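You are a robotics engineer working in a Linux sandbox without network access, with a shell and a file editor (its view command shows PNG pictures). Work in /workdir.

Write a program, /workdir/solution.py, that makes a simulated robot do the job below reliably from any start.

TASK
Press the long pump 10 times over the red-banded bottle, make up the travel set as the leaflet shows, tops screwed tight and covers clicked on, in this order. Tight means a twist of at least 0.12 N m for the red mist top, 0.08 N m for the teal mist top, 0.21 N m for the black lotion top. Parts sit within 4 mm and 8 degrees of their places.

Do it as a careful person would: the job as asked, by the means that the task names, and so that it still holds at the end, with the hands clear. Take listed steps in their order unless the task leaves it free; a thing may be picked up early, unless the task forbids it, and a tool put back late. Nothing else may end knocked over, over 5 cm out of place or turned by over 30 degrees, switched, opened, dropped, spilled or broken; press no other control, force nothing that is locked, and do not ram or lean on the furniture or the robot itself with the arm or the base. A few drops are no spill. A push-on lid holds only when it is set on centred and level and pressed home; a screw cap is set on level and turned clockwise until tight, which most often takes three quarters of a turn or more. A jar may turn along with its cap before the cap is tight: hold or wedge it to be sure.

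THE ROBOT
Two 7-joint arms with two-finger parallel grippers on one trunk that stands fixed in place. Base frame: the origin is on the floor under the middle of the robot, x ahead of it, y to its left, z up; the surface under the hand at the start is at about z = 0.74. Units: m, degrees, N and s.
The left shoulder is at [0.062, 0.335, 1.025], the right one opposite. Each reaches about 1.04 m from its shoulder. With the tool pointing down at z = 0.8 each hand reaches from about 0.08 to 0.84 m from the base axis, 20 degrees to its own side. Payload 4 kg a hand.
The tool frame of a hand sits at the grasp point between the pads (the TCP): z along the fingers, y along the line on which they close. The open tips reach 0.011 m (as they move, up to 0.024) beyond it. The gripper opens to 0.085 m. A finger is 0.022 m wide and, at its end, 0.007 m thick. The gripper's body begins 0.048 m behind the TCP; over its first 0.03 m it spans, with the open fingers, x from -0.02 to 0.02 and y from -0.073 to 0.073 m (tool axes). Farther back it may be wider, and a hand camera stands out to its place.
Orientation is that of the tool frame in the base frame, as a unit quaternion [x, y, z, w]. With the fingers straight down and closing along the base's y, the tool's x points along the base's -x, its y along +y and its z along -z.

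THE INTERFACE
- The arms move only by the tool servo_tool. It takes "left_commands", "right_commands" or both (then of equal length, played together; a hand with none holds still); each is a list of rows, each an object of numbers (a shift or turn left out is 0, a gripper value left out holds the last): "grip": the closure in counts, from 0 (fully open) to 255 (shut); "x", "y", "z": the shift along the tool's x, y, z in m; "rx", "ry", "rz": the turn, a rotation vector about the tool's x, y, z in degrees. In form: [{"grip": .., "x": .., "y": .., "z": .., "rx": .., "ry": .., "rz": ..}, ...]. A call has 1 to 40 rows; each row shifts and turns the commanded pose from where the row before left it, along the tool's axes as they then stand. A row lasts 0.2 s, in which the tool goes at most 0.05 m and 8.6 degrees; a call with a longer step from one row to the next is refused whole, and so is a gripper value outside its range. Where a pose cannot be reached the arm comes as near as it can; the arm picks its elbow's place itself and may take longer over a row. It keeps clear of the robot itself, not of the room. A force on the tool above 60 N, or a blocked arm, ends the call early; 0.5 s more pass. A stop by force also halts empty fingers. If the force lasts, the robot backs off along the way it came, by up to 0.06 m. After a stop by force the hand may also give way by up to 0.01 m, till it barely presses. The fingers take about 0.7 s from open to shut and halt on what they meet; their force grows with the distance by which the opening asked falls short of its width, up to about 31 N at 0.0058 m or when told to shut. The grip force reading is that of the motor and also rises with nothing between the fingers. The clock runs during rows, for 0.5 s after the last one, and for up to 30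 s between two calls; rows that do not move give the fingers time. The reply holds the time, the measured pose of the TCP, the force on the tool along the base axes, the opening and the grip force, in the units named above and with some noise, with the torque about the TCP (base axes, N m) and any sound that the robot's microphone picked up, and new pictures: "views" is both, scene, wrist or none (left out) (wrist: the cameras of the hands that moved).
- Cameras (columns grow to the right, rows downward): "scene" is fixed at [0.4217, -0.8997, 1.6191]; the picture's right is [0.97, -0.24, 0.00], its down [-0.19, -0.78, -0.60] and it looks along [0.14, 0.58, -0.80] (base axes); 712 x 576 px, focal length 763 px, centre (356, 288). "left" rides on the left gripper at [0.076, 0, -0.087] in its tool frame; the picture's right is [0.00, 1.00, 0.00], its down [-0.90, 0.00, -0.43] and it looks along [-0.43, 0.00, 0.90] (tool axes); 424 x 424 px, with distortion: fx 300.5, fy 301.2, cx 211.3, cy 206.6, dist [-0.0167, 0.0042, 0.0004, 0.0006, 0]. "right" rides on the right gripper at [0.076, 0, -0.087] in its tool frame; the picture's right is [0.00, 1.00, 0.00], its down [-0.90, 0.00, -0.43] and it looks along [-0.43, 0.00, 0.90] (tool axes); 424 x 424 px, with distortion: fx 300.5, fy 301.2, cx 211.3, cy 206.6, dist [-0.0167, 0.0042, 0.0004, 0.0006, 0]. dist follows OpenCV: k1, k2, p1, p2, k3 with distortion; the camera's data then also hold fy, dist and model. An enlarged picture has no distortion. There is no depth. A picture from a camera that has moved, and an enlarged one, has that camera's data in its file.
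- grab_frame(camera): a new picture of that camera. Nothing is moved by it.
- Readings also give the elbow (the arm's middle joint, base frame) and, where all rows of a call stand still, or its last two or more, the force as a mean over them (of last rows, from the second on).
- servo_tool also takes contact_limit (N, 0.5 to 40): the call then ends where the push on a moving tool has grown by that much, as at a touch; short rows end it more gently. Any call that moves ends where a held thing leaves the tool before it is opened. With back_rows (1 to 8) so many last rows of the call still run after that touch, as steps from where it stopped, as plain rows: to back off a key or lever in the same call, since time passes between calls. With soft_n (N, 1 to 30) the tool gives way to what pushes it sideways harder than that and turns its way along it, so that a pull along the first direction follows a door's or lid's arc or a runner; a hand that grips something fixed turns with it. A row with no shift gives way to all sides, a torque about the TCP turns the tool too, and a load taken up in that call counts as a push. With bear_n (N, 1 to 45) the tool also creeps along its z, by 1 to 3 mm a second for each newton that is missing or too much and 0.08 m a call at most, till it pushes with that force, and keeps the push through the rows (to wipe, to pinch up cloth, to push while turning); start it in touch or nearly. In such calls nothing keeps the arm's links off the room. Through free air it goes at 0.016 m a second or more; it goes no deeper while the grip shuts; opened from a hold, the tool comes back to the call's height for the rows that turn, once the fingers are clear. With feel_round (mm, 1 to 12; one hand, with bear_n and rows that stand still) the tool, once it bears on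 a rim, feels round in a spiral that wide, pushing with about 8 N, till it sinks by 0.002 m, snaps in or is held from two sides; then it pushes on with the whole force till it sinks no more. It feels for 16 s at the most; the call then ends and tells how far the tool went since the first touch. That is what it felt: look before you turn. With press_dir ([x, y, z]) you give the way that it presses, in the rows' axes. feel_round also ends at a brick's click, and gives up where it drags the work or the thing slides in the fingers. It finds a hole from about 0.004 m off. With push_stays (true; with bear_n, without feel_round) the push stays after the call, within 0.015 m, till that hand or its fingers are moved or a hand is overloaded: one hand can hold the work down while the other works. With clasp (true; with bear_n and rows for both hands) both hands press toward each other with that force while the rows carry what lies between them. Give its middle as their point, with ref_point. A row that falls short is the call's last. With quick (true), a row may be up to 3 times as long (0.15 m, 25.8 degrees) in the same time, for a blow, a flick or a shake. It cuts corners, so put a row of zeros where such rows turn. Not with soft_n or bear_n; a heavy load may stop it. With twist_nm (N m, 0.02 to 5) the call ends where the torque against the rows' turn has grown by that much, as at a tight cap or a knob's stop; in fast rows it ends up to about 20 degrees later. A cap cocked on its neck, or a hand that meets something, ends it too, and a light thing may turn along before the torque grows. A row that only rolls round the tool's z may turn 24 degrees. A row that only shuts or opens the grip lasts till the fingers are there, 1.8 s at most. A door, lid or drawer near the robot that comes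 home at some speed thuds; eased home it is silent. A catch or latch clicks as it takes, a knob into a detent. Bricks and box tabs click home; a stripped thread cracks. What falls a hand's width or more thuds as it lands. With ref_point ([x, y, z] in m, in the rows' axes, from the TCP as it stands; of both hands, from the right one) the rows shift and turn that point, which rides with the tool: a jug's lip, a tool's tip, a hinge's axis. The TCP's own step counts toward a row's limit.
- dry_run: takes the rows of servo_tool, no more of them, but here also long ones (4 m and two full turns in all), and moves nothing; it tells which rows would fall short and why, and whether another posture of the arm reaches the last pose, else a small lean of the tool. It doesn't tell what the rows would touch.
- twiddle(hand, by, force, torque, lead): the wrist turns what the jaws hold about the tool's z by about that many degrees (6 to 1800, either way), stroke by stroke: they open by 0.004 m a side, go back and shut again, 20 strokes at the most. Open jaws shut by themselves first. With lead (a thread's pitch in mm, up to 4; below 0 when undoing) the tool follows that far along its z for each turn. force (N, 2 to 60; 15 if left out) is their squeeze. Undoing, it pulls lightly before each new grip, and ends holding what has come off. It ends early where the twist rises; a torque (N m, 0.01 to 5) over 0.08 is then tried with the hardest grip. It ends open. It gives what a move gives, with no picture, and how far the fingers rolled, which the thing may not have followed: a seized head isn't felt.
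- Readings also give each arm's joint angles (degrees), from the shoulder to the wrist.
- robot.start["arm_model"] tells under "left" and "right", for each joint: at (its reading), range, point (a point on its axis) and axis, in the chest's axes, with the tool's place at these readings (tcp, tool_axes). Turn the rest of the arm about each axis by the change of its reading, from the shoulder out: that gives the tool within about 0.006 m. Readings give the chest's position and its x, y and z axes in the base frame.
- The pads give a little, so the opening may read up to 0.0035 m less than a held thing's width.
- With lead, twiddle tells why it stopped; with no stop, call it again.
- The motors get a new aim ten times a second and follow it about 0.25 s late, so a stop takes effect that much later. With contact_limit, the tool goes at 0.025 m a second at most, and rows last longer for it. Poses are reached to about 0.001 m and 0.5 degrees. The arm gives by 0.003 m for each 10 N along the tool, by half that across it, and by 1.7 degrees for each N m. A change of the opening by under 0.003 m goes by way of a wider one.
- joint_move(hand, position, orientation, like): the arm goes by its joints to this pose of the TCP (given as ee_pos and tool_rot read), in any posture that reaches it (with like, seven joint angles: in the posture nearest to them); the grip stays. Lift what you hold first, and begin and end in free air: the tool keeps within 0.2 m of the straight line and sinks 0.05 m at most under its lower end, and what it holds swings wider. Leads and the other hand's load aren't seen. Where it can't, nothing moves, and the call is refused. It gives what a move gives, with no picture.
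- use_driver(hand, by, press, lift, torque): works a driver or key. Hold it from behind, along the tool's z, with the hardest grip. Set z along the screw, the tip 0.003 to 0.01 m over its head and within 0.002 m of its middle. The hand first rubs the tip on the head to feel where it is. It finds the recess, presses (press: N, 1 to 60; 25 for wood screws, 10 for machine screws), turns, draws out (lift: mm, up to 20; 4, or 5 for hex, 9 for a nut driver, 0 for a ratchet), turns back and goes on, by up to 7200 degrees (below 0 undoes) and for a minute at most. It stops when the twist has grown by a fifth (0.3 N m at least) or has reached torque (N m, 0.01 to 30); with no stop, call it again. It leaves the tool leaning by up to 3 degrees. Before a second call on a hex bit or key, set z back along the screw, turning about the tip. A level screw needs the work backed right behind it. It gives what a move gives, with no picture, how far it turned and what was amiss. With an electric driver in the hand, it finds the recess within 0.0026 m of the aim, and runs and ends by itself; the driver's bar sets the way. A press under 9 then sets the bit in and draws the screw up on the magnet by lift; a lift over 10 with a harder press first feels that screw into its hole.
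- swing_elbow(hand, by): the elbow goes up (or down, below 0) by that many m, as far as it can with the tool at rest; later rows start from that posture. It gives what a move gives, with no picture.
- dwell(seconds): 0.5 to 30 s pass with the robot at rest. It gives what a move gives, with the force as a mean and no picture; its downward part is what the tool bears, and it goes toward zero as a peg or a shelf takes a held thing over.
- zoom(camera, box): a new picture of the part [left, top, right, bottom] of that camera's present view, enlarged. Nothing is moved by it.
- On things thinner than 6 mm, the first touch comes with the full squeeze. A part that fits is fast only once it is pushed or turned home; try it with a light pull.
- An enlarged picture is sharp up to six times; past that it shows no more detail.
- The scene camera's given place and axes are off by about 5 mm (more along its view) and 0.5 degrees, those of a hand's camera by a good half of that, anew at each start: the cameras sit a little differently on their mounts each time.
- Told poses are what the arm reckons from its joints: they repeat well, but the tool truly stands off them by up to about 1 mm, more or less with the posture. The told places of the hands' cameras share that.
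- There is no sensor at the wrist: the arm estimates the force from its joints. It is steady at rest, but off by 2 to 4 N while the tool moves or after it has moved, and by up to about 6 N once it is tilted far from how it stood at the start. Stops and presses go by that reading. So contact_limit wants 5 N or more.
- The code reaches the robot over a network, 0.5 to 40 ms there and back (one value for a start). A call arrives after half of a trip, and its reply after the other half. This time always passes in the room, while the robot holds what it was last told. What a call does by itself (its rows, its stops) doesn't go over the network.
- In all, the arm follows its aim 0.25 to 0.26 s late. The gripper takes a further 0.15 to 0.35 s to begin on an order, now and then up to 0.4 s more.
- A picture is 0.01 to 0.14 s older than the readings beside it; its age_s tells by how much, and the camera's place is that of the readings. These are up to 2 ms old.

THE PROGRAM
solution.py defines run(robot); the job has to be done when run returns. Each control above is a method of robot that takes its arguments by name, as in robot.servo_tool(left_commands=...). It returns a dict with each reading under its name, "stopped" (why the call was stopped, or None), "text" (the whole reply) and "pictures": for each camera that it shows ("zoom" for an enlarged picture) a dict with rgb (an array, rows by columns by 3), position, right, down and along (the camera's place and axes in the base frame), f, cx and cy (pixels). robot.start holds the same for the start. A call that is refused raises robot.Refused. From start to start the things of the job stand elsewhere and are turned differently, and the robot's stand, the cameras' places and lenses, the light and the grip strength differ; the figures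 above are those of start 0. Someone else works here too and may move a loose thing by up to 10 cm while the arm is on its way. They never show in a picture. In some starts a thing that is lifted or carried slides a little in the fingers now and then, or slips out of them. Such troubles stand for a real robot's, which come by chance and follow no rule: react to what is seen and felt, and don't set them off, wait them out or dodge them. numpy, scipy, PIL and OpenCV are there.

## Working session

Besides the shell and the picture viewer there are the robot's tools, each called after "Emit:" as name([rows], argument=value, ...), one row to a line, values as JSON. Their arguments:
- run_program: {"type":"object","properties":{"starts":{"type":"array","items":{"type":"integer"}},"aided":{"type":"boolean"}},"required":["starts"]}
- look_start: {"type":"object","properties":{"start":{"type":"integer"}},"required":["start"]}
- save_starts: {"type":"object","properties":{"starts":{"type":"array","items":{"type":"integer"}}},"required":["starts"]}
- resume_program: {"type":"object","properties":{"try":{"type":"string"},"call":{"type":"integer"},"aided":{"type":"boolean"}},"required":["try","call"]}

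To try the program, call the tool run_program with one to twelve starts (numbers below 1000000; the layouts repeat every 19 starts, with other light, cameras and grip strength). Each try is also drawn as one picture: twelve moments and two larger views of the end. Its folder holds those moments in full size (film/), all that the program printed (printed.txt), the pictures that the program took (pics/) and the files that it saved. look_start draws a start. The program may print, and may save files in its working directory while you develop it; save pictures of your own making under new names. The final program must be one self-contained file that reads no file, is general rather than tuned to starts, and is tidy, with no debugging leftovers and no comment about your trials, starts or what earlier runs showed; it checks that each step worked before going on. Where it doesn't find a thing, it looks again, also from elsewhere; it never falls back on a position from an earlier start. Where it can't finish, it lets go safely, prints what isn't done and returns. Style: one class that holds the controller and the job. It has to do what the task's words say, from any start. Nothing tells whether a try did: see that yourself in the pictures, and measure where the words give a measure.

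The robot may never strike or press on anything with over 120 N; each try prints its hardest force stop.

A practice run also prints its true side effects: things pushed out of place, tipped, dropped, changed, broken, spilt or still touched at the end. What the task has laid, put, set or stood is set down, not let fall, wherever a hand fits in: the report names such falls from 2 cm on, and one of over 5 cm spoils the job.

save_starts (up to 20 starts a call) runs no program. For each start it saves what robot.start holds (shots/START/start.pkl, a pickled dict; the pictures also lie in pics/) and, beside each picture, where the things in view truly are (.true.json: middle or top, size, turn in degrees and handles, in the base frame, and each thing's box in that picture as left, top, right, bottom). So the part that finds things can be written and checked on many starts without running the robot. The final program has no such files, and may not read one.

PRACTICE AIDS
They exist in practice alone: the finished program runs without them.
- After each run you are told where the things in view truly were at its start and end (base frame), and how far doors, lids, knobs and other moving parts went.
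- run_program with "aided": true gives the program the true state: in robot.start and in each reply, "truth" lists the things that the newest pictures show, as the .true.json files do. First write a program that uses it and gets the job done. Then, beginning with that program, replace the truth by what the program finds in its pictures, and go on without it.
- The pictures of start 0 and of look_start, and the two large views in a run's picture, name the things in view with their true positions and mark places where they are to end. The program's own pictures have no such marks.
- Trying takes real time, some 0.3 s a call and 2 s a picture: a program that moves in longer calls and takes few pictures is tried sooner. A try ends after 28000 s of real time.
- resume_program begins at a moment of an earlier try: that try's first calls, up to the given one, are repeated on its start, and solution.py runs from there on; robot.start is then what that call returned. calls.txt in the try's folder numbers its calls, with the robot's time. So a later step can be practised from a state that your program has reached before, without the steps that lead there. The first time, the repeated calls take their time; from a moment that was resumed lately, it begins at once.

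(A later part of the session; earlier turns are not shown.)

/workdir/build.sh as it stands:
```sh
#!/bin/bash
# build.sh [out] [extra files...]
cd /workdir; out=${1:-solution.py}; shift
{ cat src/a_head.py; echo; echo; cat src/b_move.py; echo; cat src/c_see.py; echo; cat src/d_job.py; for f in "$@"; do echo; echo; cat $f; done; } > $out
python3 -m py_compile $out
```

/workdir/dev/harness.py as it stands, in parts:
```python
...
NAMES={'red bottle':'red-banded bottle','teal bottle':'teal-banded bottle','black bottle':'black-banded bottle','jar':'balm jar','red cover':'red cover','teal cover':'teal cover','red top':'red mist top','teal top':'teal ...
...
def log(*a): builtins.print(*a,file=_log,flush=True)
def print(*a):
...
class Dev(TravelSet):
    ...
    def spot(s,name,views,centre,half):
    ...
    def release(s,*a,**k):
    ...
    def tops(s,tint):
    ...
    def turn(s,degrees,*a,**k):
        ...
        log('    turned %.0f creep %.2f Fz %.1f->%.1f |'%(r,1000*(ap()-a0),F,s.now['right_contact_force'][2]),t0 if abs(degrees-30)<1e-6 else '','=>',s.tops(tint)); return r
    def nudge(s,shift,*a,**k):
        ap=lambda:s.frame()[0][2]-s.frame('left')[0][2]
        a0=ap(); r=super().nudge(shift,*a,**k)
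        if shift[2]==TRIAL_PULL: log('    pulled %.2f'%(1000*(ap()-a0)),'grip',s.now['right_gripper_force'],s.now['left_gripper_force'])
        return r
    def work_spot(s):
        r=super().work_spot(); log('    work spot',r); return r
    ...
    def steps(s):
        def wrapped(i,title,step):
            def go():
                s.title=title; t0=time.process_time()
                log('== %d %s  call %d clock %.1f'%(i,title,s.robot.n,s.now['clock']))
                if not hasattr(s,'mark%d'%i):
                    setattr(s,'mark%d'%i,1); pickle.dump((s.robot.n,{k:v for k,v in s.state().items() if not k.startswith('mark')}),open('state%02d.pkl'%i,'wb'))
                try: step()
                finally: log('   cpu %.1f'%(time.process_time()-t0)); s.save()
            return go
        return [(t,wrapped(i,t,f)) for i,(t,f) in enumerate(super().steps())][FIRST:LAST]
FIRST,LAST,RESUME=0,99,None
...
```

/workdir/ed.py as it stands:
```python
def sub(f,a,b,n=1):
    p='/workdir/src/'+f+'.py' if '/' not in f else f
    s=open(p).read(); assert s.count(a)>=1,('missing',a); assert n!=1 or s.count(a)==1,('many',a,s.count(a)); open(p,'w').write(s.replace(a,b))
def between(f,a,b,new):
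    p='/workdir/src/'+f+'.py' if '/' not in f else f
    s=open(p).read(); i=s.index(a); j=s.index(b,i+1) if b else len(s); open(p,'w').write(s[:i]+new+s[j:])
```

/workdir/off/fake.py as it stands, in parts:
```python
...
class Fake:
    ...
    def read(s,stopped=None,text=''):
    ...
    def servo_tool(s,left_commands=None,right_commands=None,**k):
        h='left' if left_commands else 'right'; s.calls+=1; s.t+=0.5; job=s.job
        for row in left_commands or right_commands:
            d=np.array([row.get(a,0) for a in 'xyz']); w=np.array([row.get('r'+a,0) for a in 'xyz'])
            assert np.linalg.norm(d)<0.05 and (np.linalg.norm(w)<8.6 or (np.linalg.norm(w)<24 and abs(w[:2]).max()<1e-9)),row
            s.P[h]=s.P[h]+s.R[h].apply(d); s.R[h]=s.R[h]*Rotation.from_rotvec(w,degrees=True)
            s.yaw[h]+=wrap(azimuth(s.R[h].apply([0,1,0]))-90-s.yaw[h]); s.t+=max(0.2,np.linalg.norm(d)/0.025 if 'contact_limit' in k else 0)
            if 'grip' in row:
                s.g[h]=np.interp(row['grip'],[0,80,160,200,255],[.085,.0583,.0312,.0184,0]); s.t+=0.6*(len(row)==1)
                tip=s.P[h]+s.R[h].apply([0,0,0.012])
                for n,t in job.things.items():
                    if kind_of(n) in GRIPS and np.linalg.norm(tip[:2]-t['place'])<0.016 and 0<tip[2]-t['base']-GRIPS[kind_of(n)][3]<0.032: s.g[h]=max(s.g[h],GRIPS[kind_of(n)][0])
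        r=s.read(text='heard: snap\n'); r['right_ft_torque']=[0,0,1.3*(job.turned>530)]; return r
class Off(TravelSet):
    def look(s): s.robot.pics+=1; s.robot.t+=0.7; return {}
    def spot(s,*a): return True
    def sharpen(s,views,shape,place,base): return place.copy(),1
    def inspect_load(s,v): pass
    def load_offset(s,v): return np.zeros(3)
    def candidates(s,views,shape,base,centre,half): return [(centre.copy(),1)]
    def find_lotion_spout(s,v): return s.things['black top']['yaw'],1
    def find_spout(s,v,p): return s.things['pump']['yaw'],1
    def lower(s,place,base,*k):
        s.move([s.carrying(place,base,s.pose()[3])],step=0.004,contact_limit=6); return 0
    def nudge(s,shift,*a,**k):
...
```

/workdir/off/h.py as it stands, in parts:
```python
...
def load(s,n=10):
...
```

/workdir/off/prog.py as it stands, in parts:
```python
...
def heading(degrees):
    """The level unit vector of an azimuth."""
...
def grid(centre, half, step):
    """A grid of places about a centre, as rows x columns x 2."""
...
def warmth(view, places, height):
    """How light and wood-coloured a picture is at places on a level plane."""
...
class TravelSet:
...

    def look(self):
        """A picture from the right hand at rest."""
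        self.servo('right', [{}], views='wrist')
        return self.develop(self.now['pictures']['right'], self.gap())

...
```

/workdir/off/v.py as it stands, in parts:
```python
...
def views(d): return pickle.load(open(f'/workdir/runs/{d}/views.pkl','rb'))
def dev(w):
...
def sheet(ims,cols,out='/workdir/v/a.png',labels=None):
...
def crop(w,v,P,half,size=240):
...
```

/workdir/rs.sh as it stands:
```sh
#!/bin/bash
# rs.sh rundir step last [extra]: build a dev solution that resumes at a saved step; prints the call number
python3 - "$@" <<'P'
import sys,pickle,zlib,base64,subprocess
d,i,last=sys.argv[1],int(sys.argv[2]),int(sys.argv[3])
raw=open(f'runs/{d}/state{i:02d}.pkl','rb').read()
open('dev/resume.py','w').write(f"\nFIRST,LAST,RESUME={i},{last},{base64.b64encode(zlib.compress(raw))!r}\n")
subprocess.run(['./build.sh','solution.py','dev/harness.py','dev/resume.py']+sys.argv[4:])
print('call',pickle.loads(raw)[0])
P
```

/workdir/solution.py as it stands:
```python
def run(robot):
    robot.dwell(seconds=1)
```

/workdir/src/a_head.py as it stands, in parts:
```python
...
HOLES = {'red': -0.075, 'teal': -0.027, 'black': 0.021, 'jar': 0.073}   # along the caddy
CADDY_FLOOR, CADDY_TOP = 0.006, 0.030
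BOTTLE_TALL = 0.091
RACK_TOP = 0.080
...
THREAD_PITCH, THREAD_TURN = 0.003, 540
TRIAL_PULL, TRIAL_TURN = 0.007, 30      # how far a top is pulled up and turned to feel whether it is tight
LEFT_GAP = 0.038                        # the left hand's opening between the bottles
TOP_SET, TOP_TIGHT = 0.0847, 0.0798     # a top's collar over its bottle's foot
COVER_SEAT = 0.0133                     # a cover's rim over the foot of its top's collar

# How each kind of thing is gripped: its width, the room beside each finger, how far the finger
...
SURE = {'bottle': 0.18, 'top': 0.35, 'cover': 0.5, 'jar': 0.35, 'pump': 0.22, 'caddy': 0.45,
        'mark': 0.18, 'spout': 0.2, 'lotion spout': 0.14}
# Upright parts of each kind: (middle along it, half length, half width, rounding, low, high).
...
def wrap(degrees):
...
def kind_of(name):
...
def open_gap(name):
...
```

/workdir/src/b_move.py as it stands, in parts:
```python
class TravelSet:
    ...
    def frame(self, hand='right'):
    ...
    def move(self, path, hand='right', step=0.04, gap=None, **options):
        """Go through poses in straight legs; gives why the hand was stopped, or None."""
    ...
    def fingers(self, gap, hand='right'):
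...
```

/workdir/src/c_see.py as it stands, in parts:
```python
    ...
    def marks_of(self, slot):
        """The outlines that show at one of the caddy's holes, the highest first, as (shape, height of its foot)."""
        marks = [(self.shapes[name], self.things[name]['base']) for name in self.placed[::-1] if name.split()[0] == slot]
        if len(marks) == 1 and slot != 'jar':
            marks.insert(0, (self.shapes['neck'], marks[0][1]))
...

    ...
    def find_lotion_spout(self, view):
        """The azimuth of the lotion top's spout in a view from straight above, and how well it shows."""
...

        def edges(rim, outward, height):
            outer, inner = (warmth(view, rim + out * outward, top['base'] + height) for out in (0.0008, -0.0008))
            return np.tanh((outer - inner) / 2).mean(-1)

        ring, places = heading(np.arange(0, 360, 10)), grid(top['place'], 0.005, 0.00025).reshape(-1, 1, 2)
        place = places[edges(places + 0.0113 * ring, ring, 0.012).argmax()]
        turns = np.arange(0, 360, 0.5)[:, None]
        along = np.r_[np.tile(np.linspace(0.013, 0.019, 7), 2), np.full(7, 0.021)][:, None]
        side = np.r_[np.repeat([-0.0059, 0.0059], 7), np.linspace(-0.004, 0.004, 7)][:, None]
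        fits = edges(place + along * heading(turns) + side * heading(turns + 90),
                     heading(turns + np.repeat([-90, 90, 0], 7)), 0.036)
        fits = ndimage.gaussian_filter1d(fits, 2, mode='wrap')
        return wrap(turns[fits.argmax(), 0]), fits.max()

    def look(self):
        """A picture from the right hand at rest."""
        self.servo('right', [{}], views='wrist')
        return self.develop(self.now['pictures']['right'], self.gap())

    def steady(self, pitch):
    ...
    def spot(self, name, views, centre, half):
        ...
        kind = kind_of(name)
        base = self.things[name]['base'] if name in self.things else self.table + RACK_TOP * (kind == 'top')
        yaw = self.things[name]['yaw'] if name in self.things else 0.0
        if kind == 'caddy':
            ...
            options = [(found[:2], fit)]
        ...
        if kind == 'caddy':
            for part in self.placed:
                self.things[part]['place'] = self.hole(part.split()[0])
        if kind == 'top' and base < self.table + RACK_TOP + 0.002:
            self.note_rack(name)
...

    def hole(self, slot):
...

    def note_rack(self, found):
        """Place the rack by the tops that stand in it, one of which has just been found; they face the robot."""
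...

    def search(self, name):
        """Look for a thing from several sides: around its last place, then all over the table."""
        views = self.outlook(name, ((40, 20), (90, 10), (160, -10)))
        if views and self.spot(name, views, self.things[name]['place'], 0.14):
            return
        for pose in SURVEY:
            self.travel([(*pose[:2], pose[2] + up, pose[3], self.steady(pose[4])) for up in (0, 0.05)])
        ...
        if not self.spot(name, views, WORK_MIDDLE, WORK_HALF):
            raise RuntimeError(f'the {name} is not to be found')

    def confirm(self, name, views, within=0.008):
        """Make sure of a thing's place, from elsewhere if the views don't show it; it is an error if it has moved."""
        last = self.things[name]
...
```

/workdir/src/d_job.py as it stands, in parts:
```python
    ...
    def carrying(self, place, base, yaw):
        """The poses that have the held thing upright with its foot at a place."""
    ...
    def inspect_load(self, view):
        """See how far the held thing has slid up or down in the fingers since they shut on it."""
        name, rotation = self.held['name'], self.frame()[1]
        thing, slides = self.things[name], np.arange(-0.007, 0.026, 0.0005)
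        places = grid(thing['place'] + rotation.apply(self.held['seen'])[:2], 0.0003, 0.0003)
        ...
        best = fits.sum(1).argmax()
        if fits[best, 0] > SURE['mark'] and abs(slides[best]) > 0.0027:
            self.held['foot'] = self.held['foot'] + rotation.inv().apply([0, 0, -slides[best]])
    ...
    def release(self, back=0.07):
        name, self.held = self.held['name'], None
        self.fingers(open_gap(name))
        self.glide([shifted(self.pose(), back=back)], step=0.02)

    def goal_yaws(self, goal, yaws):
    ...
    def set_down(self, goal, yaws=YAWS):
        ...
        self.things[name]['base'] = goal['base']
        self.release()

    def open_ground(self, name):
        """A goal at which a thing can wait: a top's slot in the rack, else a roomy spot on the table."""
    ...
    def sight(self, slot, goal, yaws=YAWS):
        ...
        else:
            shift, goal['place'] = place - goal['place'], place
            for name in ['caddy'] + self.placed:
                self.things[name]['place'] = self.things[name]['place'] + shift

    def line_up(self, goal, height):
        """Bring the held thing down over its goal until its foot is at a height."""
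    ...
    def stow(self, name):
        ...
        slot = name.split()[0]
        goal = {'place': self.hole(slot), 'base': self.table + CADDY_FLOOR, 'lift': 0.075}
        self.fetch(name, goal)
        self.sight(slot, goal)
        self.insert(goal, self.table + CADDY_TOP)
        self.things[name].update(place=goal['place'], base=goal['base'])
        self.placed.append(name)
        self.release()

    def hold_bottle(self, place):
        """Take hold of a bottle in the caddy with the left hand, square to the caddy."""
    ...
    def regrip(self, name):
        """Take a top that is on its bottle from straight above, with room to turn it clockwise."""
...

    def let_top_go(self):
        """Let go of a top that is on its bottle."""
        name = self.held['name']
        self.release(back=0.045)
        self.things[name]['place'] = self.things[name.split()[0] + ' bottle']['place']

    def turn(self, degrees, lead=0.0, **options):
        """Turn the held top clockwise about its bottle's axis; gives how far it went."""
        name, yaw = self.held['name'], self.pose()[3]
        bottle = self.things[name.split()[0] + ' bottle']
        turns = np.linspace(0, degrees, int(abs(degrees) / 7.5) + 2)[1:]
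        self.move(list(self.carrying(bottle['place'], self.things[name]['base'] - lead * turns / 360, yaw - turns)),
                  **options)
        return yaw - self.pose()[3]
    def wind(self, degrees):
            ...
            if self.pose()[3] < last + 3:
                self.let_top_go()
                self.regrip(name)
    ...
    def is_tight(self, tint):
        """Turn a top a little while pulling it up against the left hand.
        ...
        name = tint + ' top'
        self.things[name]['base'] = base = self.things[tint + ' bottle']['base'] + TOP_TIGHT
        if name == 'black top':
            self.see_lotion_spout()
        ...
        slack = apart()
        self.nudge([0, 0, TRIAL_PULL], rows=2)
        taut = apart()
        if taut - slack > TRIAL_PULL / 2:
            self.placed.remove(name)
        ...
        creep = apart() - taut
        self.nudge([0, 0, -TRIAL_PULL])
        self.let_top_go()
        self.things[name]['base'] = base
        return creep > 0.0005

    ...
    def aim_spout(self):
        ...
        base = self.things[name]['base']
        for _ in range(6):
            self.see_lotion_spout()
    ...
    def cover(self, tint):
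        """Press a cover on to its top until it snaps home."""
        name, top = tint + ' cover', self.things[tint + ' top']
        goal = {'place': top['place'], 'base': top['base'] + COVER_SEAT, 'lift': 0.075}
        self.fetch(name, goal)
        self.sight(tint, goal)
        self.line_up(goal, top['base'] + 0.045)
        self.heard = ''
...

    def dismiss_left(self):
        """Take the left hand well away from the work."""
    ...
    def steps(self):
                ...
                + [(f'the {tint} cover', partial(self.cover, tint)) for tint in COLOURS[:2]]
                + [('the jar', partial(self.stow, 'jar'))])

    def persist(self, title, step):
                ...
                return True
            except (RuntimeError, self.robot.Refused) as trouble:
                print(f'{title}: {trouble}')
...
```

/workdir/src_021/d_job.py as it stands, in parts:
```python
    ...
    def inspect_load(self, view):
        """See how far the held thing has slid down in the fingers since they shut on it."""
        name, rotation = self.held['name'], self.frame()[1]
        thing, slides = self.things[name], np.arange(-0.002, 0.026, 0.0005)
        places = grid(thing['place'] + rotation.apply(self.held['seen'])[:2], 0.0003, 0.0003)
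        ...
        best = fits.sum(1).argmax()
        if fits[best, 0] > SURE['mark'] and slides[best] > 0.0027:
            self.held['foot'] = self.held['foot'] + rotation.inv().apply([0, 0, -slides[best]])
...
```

```bash
cd /workdir && export PYTHONPATH=$PYTHONPATH:off OMP_NUM_THREADS=1 && python3 - <<'E'
from ed import *
sub('a_head',"COVER_SEAT = 0.0133                     # a cover's rim over the foot of its top's collar\n","""# The height of each kind of thing's foot over the table, once it is in the set.
SEATS = {'bottle': 0.006, 'jar': 0.006, 'top': 0.0858, 'cover': 0.0991}
""")
sub('a_head',"TOP_SET, TOP_TIGHT = 0.0847, 0.0798     # a top's collar over its bottle's foot\n","TOP_SET = 0.0847                        # a top's collar over its bottle's foot, before it is screwed down\n")
sub('a_head',"CADDY_FLOOR, CADDY_TOP = 0.006, 0.030\n","CADDY_TOP = 0.030\n")
sub('c_see',"marks = [(self.shapes[name], self.things[name]['base']) for name in self.placed[::-1] if name.split()[0] == slot]",
 "marks = [(self.shapes[name], self.table + SEATS[kind_of(name)])\n                 for name in self.placed[::-1] if name.split()[0] == slot]")
sub('c_see',"""            for part in self.placed:
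                self.things[part]['place'] = self.hole(part.split()[0])
""","""            self.note_set()
""")
sub('c_see',"    def note_rack(self, found):",'''    def seat(self, name):
        """The place of a thing in the set, and the height of its foot there."""
        return {'place': self.hole(name.split()[0]), 'base': self.table + SEATS[kind_of(name)]}

    def note_set(self):
        """Place the things that are in the set by the caddy."""
        for name in self.placed:
            self.things[name].update(self.seat(name))

    def note_rack(self, found):''')
sub('d_job',"""        name, self.held = self.held['name'], None
        self.fingers(open_gap(name))
""","""        name, self.held = self.held['name'], None
        self.note_set()
        self.fingers(open_gap(name))
""")
sub('d_job',"""            shift, goal['place'] = place - goal['place'], place
            for name in ['caddy'] + self.placed:
                self.things[name]['place'] = self.things[name]['place'] + shift
""","""            self.things['caddy']['place'] = self.things['caddy']['place'] + place - goal['place']
            self.note_set()
        goal['place'] = self.hole(slot)
""")
sub('d_job',"""        goal = {'place': self.hole(slot), 'base': self.table + CADDY_FLOOR, 'lift': 0.075}
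""","""        goal = dict(self.seat(name), lift=0.075)
""")
sub('d_job',"""        self.things[name].update(place=goal['place'], base=goal['base'])
        self.placed.append(name)
        self.release()

    def hold""","""        self.placed.append(name)
        self.release()

    def hold""")
between('d_job',"    def let_top_go(","    def turn(self","")
sub('d_job',"self.let_top_go()","self.release(back=0.045)",0)
sub('d_job',"""        bottle = self.things[name.split()[0] + ' bottle']
        turns""","""        axis = self.hole(name.split()[0])
        turns""")
sub('d_job',"""        self.move(list(self.carrying(bottle['place'], self.things[name]['base'] - lead * turns / 360, yaw - turns)),
                  **options)""","""        self.move(list(self.carrying(axis, self.things[name]['base'] - lead * turns / 360, yaw - turns)), **options)""")
sub('d_job',"        self.things[name]['base'] = base = self.things[tint + ' bottle']['base'] + TOP_TIGHT\n","")
sub('d_job',"""        self.things[name]['base'] = base
        return creep""","        return creep")
sub('d_job',"        base = self.things[name]['base']\n        for _ in range(6)","        for _ in range(6)")
sub('d_job',"            self.things[name]['base'] = base\n","")
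sub('d_job',"""        name, top = tint + ' cover', self.things[tint + ' top']
        goal = {'place': top['place'], 'base': top['base'] + COVER_SEAT, 'lift': 0.075}
""","""        name = tint + ' cover'
        goal = dict(self.seat(name), lift=0.075)
""")
sub('d_job',"self.line_up(goal, top['base'] + 0.045)","self.line_up(goal, goal['base'] + 0.032)")
sub('d_job',"""        self.things[name].update(place=goal['place'], base=goal['base'])
        self.release()

    def dismiss""","""        self.release()

    def dismiss""")
sub('off/fake.py',"r=s.read(text='heard: snap\\n'); r['right_ft_torque']=[0,0,1.3*(job.turned>530)]; return r","return s.read(text='heard: snap\\n')")
sub('off/fake.py',"    def nudge(s,shift,*a,**k):\n","    def is_tight(s,t): super().is_tight(t); return True\n    def nudge(s,shift,*a,**k):\n        if abs(shift[2])==TRIAL_PULL and s.held and kind_of(s.held['name'])=='top': return\n")
sub('off/fake.py',"""return s.things['black top']['yaw'],1""","""return wrap(s.things['black top']['yaw']),1""")
E
grep -n "TOP_TIGHT\|CADDY_FLOOR\|COVER_SEAT" src/*.py dev/harness.py; python3 off/dbg.py 0 4 10 2>&1 | cut -c1-400
```

```text
0
/workdir/runs/021_start0 pump 0.7 red bottle 2.3 teal bottle 1.8 black bottle 1.9 jar 1.1 red cover 3.5 teal cover 4.3 red top 2.6 teal top 2.7 black top 3.8 caddy 2.1 True
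The travel set is made up.
   rb y270 p50>300 | spot [ 0.47 -0.3 ] 30 way -60 | cc y67 p-0>210 | rb y300 p50>290 | tb y30 p0>30 | bb y210 p0>210 | rt y240 p-10 | tt y230 p-10 | bt y175 p-10 | rc y210 p-0>210 | tc y200 p0>200 | jj y250 p10>210
   sim 554 s, 336 calls, 45 pics, cpu 12
4
Traceback (most recent call last):
  File "/workdir/off/dbg.py", line 27, in <module>
    for s in sys.argv[1:]: print(s); trial(*cached(s))
                                            ~~~~~~^^^
  File "/workdir/off/fake.py", line 93, in cached
    if not os.path.exists(f): pickle.dump(surveyed(sorted(glob.glob(f'/workdir/runs/02*_start{s}'))[-1]),open(f,'wb'))
                                          ~~~~~~~~^^^^^^^^^^^^^^^^^^^^^^^^^^^^^^^^^^^^^^^^^^^^^^^^^^^^^^
  File "/workdir/off/fake.py", line 78, in surveyed
    V=pickle.load(open(d+'/views.pkl','rb'))[:11]
                  ~~~~^^^^^^^^^^^^^^^^^^^^^
FileNotFoundError: [Errno 2] No such file or directory: '/workdir/runs/022_start4/views.pkl'
```

```bash
cd /workdir && export PYTHONPATH=$PYTHONPATH:off OMP_NUM_THREADS=1 && sed -i "s#runs/02\*_start#runs/021_start#" off/fake.py && python3 off/dbg.py 4 10 2>&1 | cut -c1-400 | grep -v "^/work"; cat > dev/cap.py <<'E'
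_free=Dev.free_bottle
def free_bottle(s):
    name=s.placed[-1]
    if not s.held and name in ('red top','teal top') and not hasattr(s,'mark'+name):
        setattr(s,'mark'+name,1)
        ap=lambda:s.frame()[0][2]-s.frame('left')[0][2]
        log('    EXTRA',s.is_tight(name.split()[0]))
        s.regrip(name); a0=ap(); F0=s.now['right_contact_force'][2]; n=0
        while n<12 and ap()-a0<0.002:
            s.nudge([0,0,0.003]); n+=1
            log('    CAP',n*3,'apart %.2f'%(1000*(ap()-a0)),'F %.1f'%(s.now['right_contact_force'][2]-F0),s.tops(name.split()[0]),s.robot.T[NAMES[name]]['centre'])
        s.nudge([0,0,-0.003*n],rows=4); s.release(back=0.045)
    _free(s)
Dev.free_bottle=free_bottle
E
python3 - <<'E'
import pickle
n,s=pickle.load(open('runs/021_start10/state07.pkl','rb')); print(n,list(s))
E
./rs.sh 021_start10 7 99 dev/cap.py
```

```text
4
The travel set is made up.
   rb y280 p50>290 | spot [ 0.59 -0.38] -142 way -52 | cc y219 p-0>218 | rb y290 p50>290 | tb y220 p-0>220 | bb y210 p-20>210 | rt y250 p-20 | tt y220 p-10 | bt y184 p-10 | rc y210 p0>210 | tc y140 p0>180 | jj y40 p20>40
   sim 554 s, 338 calls, 46 pics, cpu 13
10
    tight: filling the red bottle 100 room 4.1 pose 99 [  0.709  -0.54    0.828 310.     40.   ] ball [-0.05   0.    -0.105  0.022] vs pump strain 0.45
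The travel set is made up.
   rb y280 p40>310 | spot [ 0.43 -0.3 ] 30 way -60 | cc y96 p-10>210 | rb y310 p50>290 | tb y210 p-0>210 | bb y210 p0>210 | rt y260 p-10 | tt y230 p-10 | bt y186 p-10 | rc y60 p-0>60 | tc y150 p0>180 | jj y210 p10>210
   sim 547 s, 328 calls, 45 pics, cpu 12
190 ['mount', 'table', 'things', 'held', 'slots', 'placed', 'way', 'clutter', 'table_edge', 'presses', 'turned', 'heard', 'fits']
call 190
```

Emit:
resume_program(try="021_start10", call=190, aided=true)

```text
start 10: the program ran to its end; ended at 828 s after 377 calls; force stops 0; side effects: none; picture: runs/023_start10/film.png
truly, at the start (base frame, m): long pump middle [0.743, -0.581, 0.94], slid to -0.0 (shut 0.0, open 0.02); red-banded bottle middle [0.753, -0.369, 0.785], turned -172.0 degrees; bamboo caddy middle [0.612, -0.376, 0.755], turned -84.0 degrees; teal-banded bottle middle [0.502, -0.37, 0.785], turned -124.0 degrees; black-banded bottle middle [0.702, -0.393, 0.785], turned -94.0 degrees; balm jar middle [0.509, -0.455, 0.762], turned -21.0 degrees; red mist top middle [0.701, -0.135, 0.794], turned -174.0 degrees; red cover middle [0.582, -0.147, 0.754], turned 6.0 degrees; teal mist top middle [0.706, -0.183, 0.794], turned -174.0 degrees; teal cover middle [0.595, -0.08, 0.754], turned 6.0 degrees; black lotion top middle [0.697, -0.087, 0.793], turned -174.0 degrees
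truly, at the end (base frame, m): long pump middle [0.744, -0.581, 0.94], slid to -0.0 (shut 0.0, open 0.02); red-banded bottle middle [0.36, -0.336, 0.791], turned -165.0 degrees; bamboo caddy middle [0.426, -0.299, 0.755], turned 31.0 degrees; teal-banded bottle middle [0.401, -0.312, 0.791], turned -133.0 degrees; black-banded bottle middle [0.443, -0.288, 0.791], turned -98.0 degrees; balm jar middle [0.488, -0.261, 0.768], turned -23.0 degrees; red mist top middle [0.36, -0.336, 0.799], turned -25.0 degrees; red cover middle [0.36, -0.336, 0.853], turned 5.0 degrees; teal mist top middle [0.401, -0.312, 0.799], turned -4.0 degrees; teal cover middle [0.401, -0.312, 0.853], turned 36.0 degrees; black lotion top middle [0.443, -0.288, 0.798], turned 31.0 degrees; black lotion pump middle [0.447, -0.285, 0.857], slid to -0.0 (shut 0.0, open 0.006); teal mist button middle [0.401, -0.312, 0.857], slid to -0.0 (shut 0.0, open 0.005); red mist button middle [0.36, -0.336, 0.857], slid to -0.0 (shut 0.0, open 0.005); drying stand middle [0.701, -0.135, 0.78], turned -84.0 degrees; blue arcade button middle [0.57, -0.025, 0.754], turned 0.0 degrees
truly, parts that move: long pump slides from 0 (shut) to 20 (open) mm: -0 at the start, -0 to 20 on the way, -0 at the end; teal mist button slides from 0 (shut) to 5 (open) mm: -0 at the start, -0 to -0 on the way, -0 at the end; red mist button slides from 0 (shut) to 5 (open) mm: -0 at the start, -0 to -0 on the way, -0 at the end; black lotion pump slides from 0 (shut) to 6 (open) mm: -0 at the start, -0 to -0 on the way, -0 at the end
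The travel set is made up.
```

```bash
cd /workdir; grep -E '^==|!!!|~|pulled|turned|CAP|EXTRA|lotion|felt|lower|slid [1-9]' runs/023_start10/log.txt | sed 's/ \+/ /g' | cut -c1-150
```

```text
== 7 the red top call 190 clock 302.0
 lower left -0.0008 red top err [-0.5 -0.8] tilt 0 z [0.757, 0.851]/0.8311 yaw 156.0/156 (age 0)
 turned 180 creep -1.70 Fz 8.0->5.5 | => rel 139 top -25.0 bot -164.0 dz 11.0 tilt 0
 turned 180 creep -1.30 Fz 1.8->2.4 | => rel -41 top 155.0 bot -164.0 dz 10.0 tilt 0
 turned 164 creep -1.30 Fz -1.3->4.2 | => rel 155 top -9.0 bot -164.0 dz 8.0 tilt 0
 ~ red-banded bottle [0.364, -0.336, 0.791] -> [0.364, -0.336, 0.796] yaw -164.0 tilt 0
 pulled 0.10 grip 27.1 27.0
 turned 30 creep 0.60 Fz -6.3->-6.7 | rel 155 top -9.0 bot -164.0 dz 8.0 tilt 0 => rel 139 top -25.0 bot -164.0 dz 8.0 tilt 1
 ~ red-banded bottle [0.363, -0.337, 0.796] -> [0.362, -0.336, 0.792] yaw -164.0 tilt 0
 ~ red-banded bottle [0.364, -0.336, 0.791] -> [0.364, -0.337, 0.796] yaw -164.0 tilt 0
 pulled 0.30 grip 26.5 26.6
 ~ IN HAND red mist top [-3.3 1.4 0.8] [0.363, -0.337, 0.804] yaw -26.0 tilt 1
 turned 29 creep 0.60 Fz -7.8->-4.9 | rel 139 top -25.0 bot -164.0 dz 8.0 tilt 0 => rel 139 top -26.0 bot -165.0 dz 8.0 tilt 1
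 ~ red-banded bottle [0.363, -0.337, 0.796] -> [0.362, -0.336, 0.792] yaw -165.0 tilt 0
 EXTRA True
 CAP 3 apart 0.00 F -4.6 rel 140 top -25.0 bot -165.0 dz 8.0 tilt 0 [0.364, -0.336, 0.802]
 CAP 6 apart -0.10 F -7.3 rel 140 top -25.0 bot -165.0 dz 8.0 tilt 0 [0.364, -0.336, 0.804]
 CAP 9 apart -0.10 F -10.3 rel 140 top -25.0 bot -165.0 dz 8.0 tilt 1 [0.364, -0.336, 0.806]
 CAP 12 apart 0.20 F -12.7 rel 140 top -25.0 bot -165.0 dz 8.0 tilt 1 [0.364, -0.337, 0.808]
 CAP 15 apart 0.50 F -14.9 rel 140 top -25.0 bot -165.0 dz 7.0 tilt 1 [0.364, -0.337, 0.81]
 CAP 18 apart 0.50 F -17.5 rel 140 top -25.0 bot -165.0 dz 7.0 tilt 1 [0.364, -0.337, 0.812]
 CAP 21 apart 0.60 F -20.3 rel 140 top -25.0 bot -165.0 dz 8.0 tilt 2 [0.364, -0.338, 0.815]
 CAP 24 apart 0.80 F -22.0 rel 140 top -25.0 bot -165.0 dz 8.0 tilt 2 [0.364, -0.338, 0.817]
 CAP 27 apart 0.70 F -25.3 rel 140 top -25.0 bot -165.0 dz 8.0 tilt 2 [0.364, -0.339, 0.819]
 CAP 30 apart 0.60 F -27.1 rel 140 top -25.0 bot -165.0 dz 8.0 tilt 3 [0.364, -0.339, 0.821]
 ~ IN HAND red mist top [0. 1.6 0.5] [0.364, -0.34, 0.824] yaw -25.0 tilt 3
 CAP 33 apart 1.20 F -30.1 rel 140 top -25.0 bot -165.0 dz 8.0 tilt 3 [0.364, -0.34, 0.824]
 CAP 36 apart 1.10 F -32.0 rel 140 top -25.0 bot -165.0 dz 8.0 tilt 3 [0.364, -0.34, 0.825]
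 ~ red-banded bottle [0.364, -0.34, 0.817] -> [0.364, -0.336, 0.792] yaw -165.0 tilt 1
== 8 the teal top call 284 clock 435.4
 lower left -0.0025 teal top err [ 0.1 -1.5] tilt 0 z [0.757, 0.851]/0.8294 yaw -175.0/-175 (age 0)
 turned 179 creep -2.20 Fz 5.0->3.5 | => rel 130 top 6.0 bot -124.0 dz 11.0 tilt 0
 turned 180 creep -1.60 Fz 0.5->3.7 | => rel -49 top -174.0 bot -125.0 dz 10.0 tilt 0
 turned 166 creep -1.60 Fz 0.7->2.7 | => rel 145 top 20.0 bot -125.0 dz 8.0 tilt 0
 ~ teal-banded bottle [0.404, -0.314, 0.792] -> [0.404, -0.315, 0.796] yaw -125.0 tilt 1
 pulled 0.40 grip 26.5 26.7
 turned 29 creep 0.50 Fz -9.0->-6.8 | rel 145 top 20.0 bot -125.0 dz 8.0 tilt 1 => rel 129 top 4.0 bot -125.0 dz 8.0 tilt 1
 ~ teal-banded bottle [0.404, -0.315, 0.797] -> [0.403, -0.314, 0.792] yaw -125.0 tilt 0
 ~ teal-banded bottle [0.404, -0.314, 0.792] -> [0.404, -0.314, 0.796] yaw -125.0 tilt 1
 pulled 0.10 grip 27.0 26.7
 turned 29 creep 0.50 Fz -7.6->-5.3 | rel 129 top 4.0 bot -125.0 dz 8.0 tilt 1 => rel 129 top -6.0 bot -135.0 dz 8.0 tilt 1
 ~ teal-banded bottle [0.404, -0.314, 0.796] -> [0.403, -0.313, 0.791] yaw -135.0 tilt 0
 EXTRA True
 CAP 3 apart 0.10 F -4.4 rel 129 top -5.0 bot -134.0 dz 7.0 tilt 0 [0.404, -0.313, 0.801]
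 CAP 6 apart 0.20 F -7.8 rel 129 top -5.0 bot -134.0 dz 7.0 tilt 0 [0.404, -0.313, 0.803]
 CAP 9 apart 0.30 F -10.7 rel 129 top -5.0 bot -134.0 dz 8.0 tilt 1 [0.404, -0.314, 0.806]
 CAP 12 apart 0.10 F -13.0 rel 129 top -5.0 bot -134.0 dz 8.0 tilt 1 [0.404, -0.314, 0.808]
 CAP 15 apart 0.40 F -15.3 rel 129 top -5.0 bot -134.0 dz 8.0 tilt 1 [0.404, -0.314, 0.81]
 CAP 18 apart 0.50 F -18.5 rel 129 top -5.0 bot -134.0 dz 8.0 tilt 1 [0.405, -0.314, 0.812]
 CAP 21 apart 0.60 F -21.7 rel 129 top -5.0 bot -134.0 dz 8.0 tilt 1 [0.405, -0.315, 0.815]
 CAP 24 apart 0.80 F -23.8 rel 129 top -5.0 bot -134.0 dz 8.0 tilt 2 [0.405, -0.315, 0.817]
 CAP 27 apart 0.70 F -24.9 rel 129 top -5.0 bot -134.0 dz 8.0 tilt 2 [0.405, -0.316, 0.819]
 CAP 30 apart 0.80 F -27.1 rel 129 top -5.0 bot -134.0 dz 8.0 tilt 2 [0.406, -0.316, 0.821]
 ~ IN HAND teal mist top [ 0.3 1.3 -0.1] [0.406, -0.316, 0.823] yaw -5.0 tilt 3
 CAP 33 apart 1.30 F -28.5 rel 129 top -5.0 bot -134.0 dz 8.0 tilt 3 [0.406, -0.316, 0.823]
 CAP 36 apart 1.20 F -31.1 rel 129 top -5.0 bot -134.0 dz 8.0 tilt 3 [0.405, -0.317, 0.825]
 ~ teal-banded bottle [0.406, -0.317, 0.817] -> [0.405, -0.312, 0.792] yaw -134.0 tilt 0
== 9 the black top call 377 clock 567.1
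 lower left 0.0054 black top err [ 0.4 -1.2] tilt 0 z [0.764, 0.856]/0.8373 yaw -147.0/-131 (age 0)
 felt in 1
 lower left -0.0013 black top err [-0.1 -1.5] tilt 0 z [0.757, 0.849]/0.8306 yaw -147.0/-131 (age 0)
 turned 180 creep -1.50 Fz 2.0->3.9 | => rel 130 top 34.0 bot -96.0 dz 11.0 tilt 0
 turned 10 creep 0.00 Fz -0.7->0.2 | => rel 120 top 24.0 bot -96.0 dz 10.0 tilt 0
 turned 181 creep -1.60 Fz -0.9->1.3 | => rel -61 top -157.0 bot -96.0 dz 9.0 tilt 0
 turned 154 creep -1.20 Fz 0.5->3.8 | => rel 149 top 53.0 bot -96.0 dz 8.0 tilt 0
 lotion 30.5 0.16 true 54.0 caddy 30.0 29.753271857888222
 ~ black-banded bottle [0.444, -0.29, 0.791] -> [0.444, -0.291, 0.796] yaw -96.0 tilt 0
 pulled 0.30 grip 26.9 26.9
 turned 29 creep -0.20 Fz -8.9->-7.9 | rel 150 top 54.0 bot -96.0 dz 7.0 tilt 0 => rel 131 top 26.0 bot -105.0 dz 7.0 tilt 0
 ~ black-banded bottle [0.444, -0.289, 0.797] -> [0.444, -0.289, 0.792] yaw -105.0 tilt 0
 lotion 28.0 0.20 true 27.0 caddy 30.0 29.753271857888222
 ~ black-banded bottle [0.444, -0.289, 0.792] -> [0.444, -0.289, 0.796] yaw -104.0 tilt 0
 pulled -0.20 grip 27.3 27.1
 turned 29 creep 0.70 Fz -5.9->-4.6 | rel 131 top 27.0 bot -104.0 dz 7.0 tilt 0 => rel 128 top 23.0 bot -105.0 dz 7.0 tilt 0
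 ~ black-banded bottle [0.444, -0.289, 0.796] -> [0.444, -0.289, 0.792] yaw -105.0 tilt 1
== 10 taking the left hand away call 477 clock 708.4
== 11 turning the lotion spout call 479 clock 711.7
 lotion 23.5 0.40 true 24.0 caddy 31.0 30.271995120511008
 turned -7 creep 0.00 Fz -0.3->0.2 | => rel 129 top 31.0 bot -98.0 dz 6.0 tilt 0
 lotion 29.5 0.38 true 31.0 caddy 31.0 30.271995120511008
== 12 the red cover call 502 clock 740.2
 lower left -0.0008 red cover err [0.6 0.1] tilt 0 z [0.839, 0.868]/0.8395 yaw 5.0/-0 (age 0)
== 13 the teal cover call 522 clock 770.5
 lower left -0.0009 teal cover err [-0.2 -0. ] tilt 0 z [0.839, 0.867]/0.8394 yaw 36.0/30 (age 0)
== 14 the jar call 542 clock 797.3
 lower left -0.0001 jar err [ 0.2 -0.4] tilt 0 z [0.746, 0.789]/0.7471 yaw -23.0/-0 (age 0)
!!! The travel set is made up.
```

```bash
cd /workdir && export PYTHONPATH=$PYTHONPATH:off OMP_NUM_THREADS=1 && cat > off/q.py <<'E'
from v import *
ims=[];lab=[]
W=[w for w in views('023_start10') if abs(w['pose'][4]+10)<1 and not w['held'] and 'black top' in w['placed'] and w['pose'][2]<0.93 and w['title'] in('the black top','turning the lotion spout')]
for w in W:
    t,v=dev(w); top=t.things['black top']
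    im,M=crop(w,v,np.r_[top['place'],top['base']+0.03],60,360)
    T=w['truth'].get('black lotion top',{})
    ims.append(im); lab.append('hand %.0f true %s est %.0f'%(w['pose'][3],T.get('yaw'),t.find_lotion_spout(v)[0]))
sheet(ims,4,labels=lab)
E
python3 off/q.py
```

```text
(no output)
```

View /workdir/v/a.png

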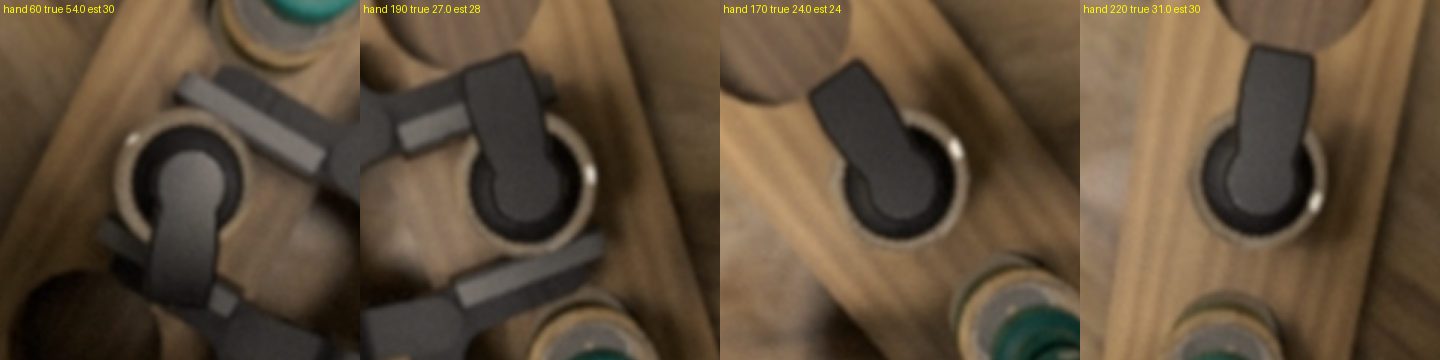

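```bash
cd /workdir && export PYTHONPATH=$PYTHONPATH:off OMP_NUM_THREADS=1 && python3 - <<'E'
from ed import *
between('c_see',"        def edges(rim, outward, height):","    def look(self)",'''        def edges(rim, outward, height):
            outer, inner = (warmth(view, rim + out * outward, top['base'] + height) for out in (0.001, -0.001))
            return np.tanh((outer - inner) / 2).mean(-1)

        def spout_edge(along, side, facing):
            along, side = np.broadcast_arrays(np.c_[along], np.c_[side])
            return edges(place + along * heading(turns) + side * heading(turns + 90), heading(turns + facing), 0.036)

        ring, places = heading(np.arange(0, 360, 10)), grid(top['place'], 0.005, 0.00025).reshape(-1, 1, 2)
        place = places[edges(places + 0.0113 * ring, ring, 0.012).argmax()]
        turns = np.arange(0, 360, 0.5)[:, None]
        # The spout stands out best where it crosses the bottle's light shoulder.
        crossing = np.min([spout_edge(np.linspace(0.008, 0.010, 5), 0.0061 * way, 90 * way) for way in (-1, 1)], 0)
        beyond = np.mean([spout_edge(np.linspace(0.013, 0.019, 7), 0.0059 * way, 90 * way) for way in (-1, 1)]
                         + [spout_edge(0.021, np.linspace(-0.004, 0.004, 7), 0)], 0)
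        fits = ndimage.gaussian_filter1d(crossing + beyond, 2, mode='wrap') / 2
        return wrap(turns[fits.argmax(), 0]), fits.max()

''')
sub('a_head',"TRIAL_PULL, TRIAL_TURN = 0.007, 30","TRIAL_PULL, TRIAL_TURN = 0.016, 30")
sub('d_job',"if taut - slack > TRIAL_PULL / 2:","if taut - slack > TRIAL_PULL / 3:")
sub('d_job',"return creep > 0.0005","return creep > 0.0008")
sub('d_job',"self.nudge([0, 0, TRIAL_PULL], rows=2)","self.nudge([0, 0, TRIAL_PULL], rows=3)")
sub('d_job',"self.nudge([0, 0, -TRIAL_PULL])","self.nudge([0, 0, -TRIAL_PULL], rows=3)")
E
cat > off/q.py <<'E'
from v import *
import inspect
src=open('off/prog.py').read()
W=[w for w in views('023_start10') if abs(w['pose'][4]+10)<1 and not w['held'] and 'black top' in w['placed'] and w['pose'][2]<0.93 and w['title'] in('the black top','turning the lotion spout')]
g=ndimage.gaussian_filter1d
def spy(a,*k,**kk):
    global F; F=g(a,*k,**kk)/2; return F*2
ndimage.gaussian_filter1d=spy
for w in W:
    t,v=dev(w); T=w['truth'].get('black lotion top',{}); r=t.find_lotion_spout(v)
    print(T.get('yaw'),r,'second',F[np.abs(wrap(np.arange(0,360,.5)-r[0]))>12].max())
E
python3 off/q.py
```

```text
54.0 (np.float64(51.5), np.float64(0.2547891090334284)) second 0.14782628172173745
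27.0 (np.float64(27.0), np.float64(0.30103058466226285)) second 0.12133904460528841
24.0 (np.float64(23.5), np.float64(0.47074085084700906)) second 0.07164126273002248
31.0 (np.float64(30.0), np.float64(0.4552174919844606)) second 0.10330989238660684
```

```bash
cd /workdir && export PYTHONPATH=$PYTHONPATH:off OMP_NUM_THREADS=1 && python3 - <<'E'
from ed import *
sub('a_head',"'lotion spout': 0.14","'lotion spout': 0.17")
E
cat > off/q.py <<'E'
from v import *
from collections import defaultdict
R=defaultdict(list)
for s in range(12):
    for w in views(f'021_start{s}'):
        h=w['held']
        if not h or 'seen' not in h or h['name']=='caddy': continue
        T=w['truth'].get(NAMES[h['name']])
        if not T: continue
        t,v=dev(w); t.frame=lambda hand='right':w['frame']; t.track_load=lambda:None
        n=h['name']; f0=t.held['foot'].copy(); t.inspect_load(v)
        est=-w['frame'][1].apply(t.held['foot']-f0)[2]
        true=w['things'][n]['base']-(T['foot_top_z'][0]+(0.0737 if 'top' in n else 0))-(w['table']-0.74)
        R[kind_of(n)].append(true)
        if abs(est)>0 or abs(true)>0.0025: print(s,w['n'],n,'est %.1f true %.1f'%(est*1000,true*1000))
print({k:(len(v),np.median(v)) for k,v in R.items()})
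E
python3 off/q.py
```

```text
0 329 black top est -3.0 true -0.8
3 182 red top est -3.0 true -3.2
3 197 red top est -3.5 true -3.3
3 324 black top est -3.0 true -1.4
3 338 black top est -4.5 true -1.3
5 140 teal bottle est 15.5 true 15.7
5 159 black bottle est 15.0 true 15.1
7 305 black top est -4.0 true -0.6
8 314 black top est 3.5 true 0.2
8 326 black top est -0.0 true -3.8
11 352 black top est -3.0 true -0.1
{'bottle': (37, np.float64(3.6822617655030143e-07)), 'top': (66, np.float64(-0.0006105675659039966)), 'cover': (12, np.float64(-0.00015103993261728066)), 'jar': (6, np.float64(5.5462678398454646e-05))}
```

```bash
cd /workdir && export PYTHONPATH=$PYTHONPATH:off OMP_NUM_THREADS=1 && python3 - <<'E'
from ed import *
sub('d_job',"slid up or down in the fingers","slid down in the fingers")
sub('d_job',"np.arange(-0.007, 0.026, 0.0005)","np.arange(-0.002, 0.026, 0.0005)")
sub('d_job',"and abs(slides[best]) > 0.0027:","and slides[best] > 0.0027:")
sub('c_see','''then all over the table."""''','''then all over the table.

        Gives the views that were taken.
        """''')
sub('c_see',"""self.things[name]['place'], 0.14):
            return
""","""self.things[name]['place'], 0.14):
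            return views
""")
sub('c_see',"""            raise RuntimeError(f'the {name} is not to be found')

    def confirm""","""            raise RuntimeError(f'the {name} is not to be found')
        return views

    def confirm""")
sub('d_job',"    def dismiss_left(self):",'''    def check_set(self):
        """See that the last thing to go into each hole's stack is there."""
        views = self.search('caddy')
        for name in ('red cover', 'teal cover', 'black top', 'jar'):
            seat = self.seat(name)
            place, fit = self.candidates(views, self.shapes[name], seat['base'], seat['place'], 0.004)[0]
            if fit < SURE['mark'] or np.linalg.norm(place - seat['place']) > 0.004:
                raise RuntimeError(f'the {name} does not show in its place')

    def dismiss_left(self):''')
sub('d_job',"[('the jar', partial(self.stow, 'jar'))])","[('the jar', partial(self.stow, 'jar')), ('checking the set', self.check_set)])")
sub('d_job',"except (RuntimeError, self.robot.Refused) as trouble:","except Exception as trouble:")
sub('dev/harness.py',"""                try: step()
""","""                try: step()
                except RuntimeError: raise
                except Exception: log(traceback.format_exc()); raise
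""")
sub('dev/harness.py',"    def work_spot(s):","""    def candidates(s,views,shape,base,centre,half):
        r=super().candidates(views,shape,base,centre,half)
        if s.title=='checking the set' and half==0.004: log('    check',((r[0][0]-centre)*1000).round(1),'fit %.2f'%r[0][1])
        return r
    def work_spot(s):""")
sub('off/fake.py',"    def spot(s,*a): return True\n","    def spot(s,*a): return True\n")
E
python3 off/dbg.py 1 6 2>&1 | cut -c1-300 | grep -v "^/work"; ./build.sh solution.py dev/harness.py
```

```text
1
The travel set is made up.
   rb y300 p50>300 | spot [ 0.49 -0.46] -150 way -60 | cc y153 p0>210 | rb y300 p50>300 | tb y30 p-0>30 | bb y210 p0>210 | rt y260 p-10 | tt y230 p-10 | bt y174 p-10 | rc y200 p-0>200 | tc y200 p0>200 | jj y220 p-20>220
   sim 575 s, 344 calls, 49 pics, cpu 11
6
    tight: filling the red bottle 64 room 4.1 pose 62 [  0.707  -0.491   0.832 320.     40.   ] ball [-0.05   0.    -0.105  0.022] vs pump strain 0.00
    tight: the red bottle 109 room 3.1 pose 19 [  0.693  -0.485   0.909 318.554  40.   ] ball [-0.024  0.    -0.004  0.   ] vs pump strain 0.00
The travel set is made up.
   rb y300 p40>320 | spot [ 0.45 -0.34] 30 way -60 | cc y120 p0>30 | rb y320 p40>280 | tb y250 p20>210 | bb y200 p-10>210 | rt y250 p-10 | tt y230 p-10 | bt y169 p-10 | rc y190 p0>190 | tc y190 p0>190 | jj y120 p-20>50
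   sim 555 s, 334 calls, 48 pics, cpu 10
```

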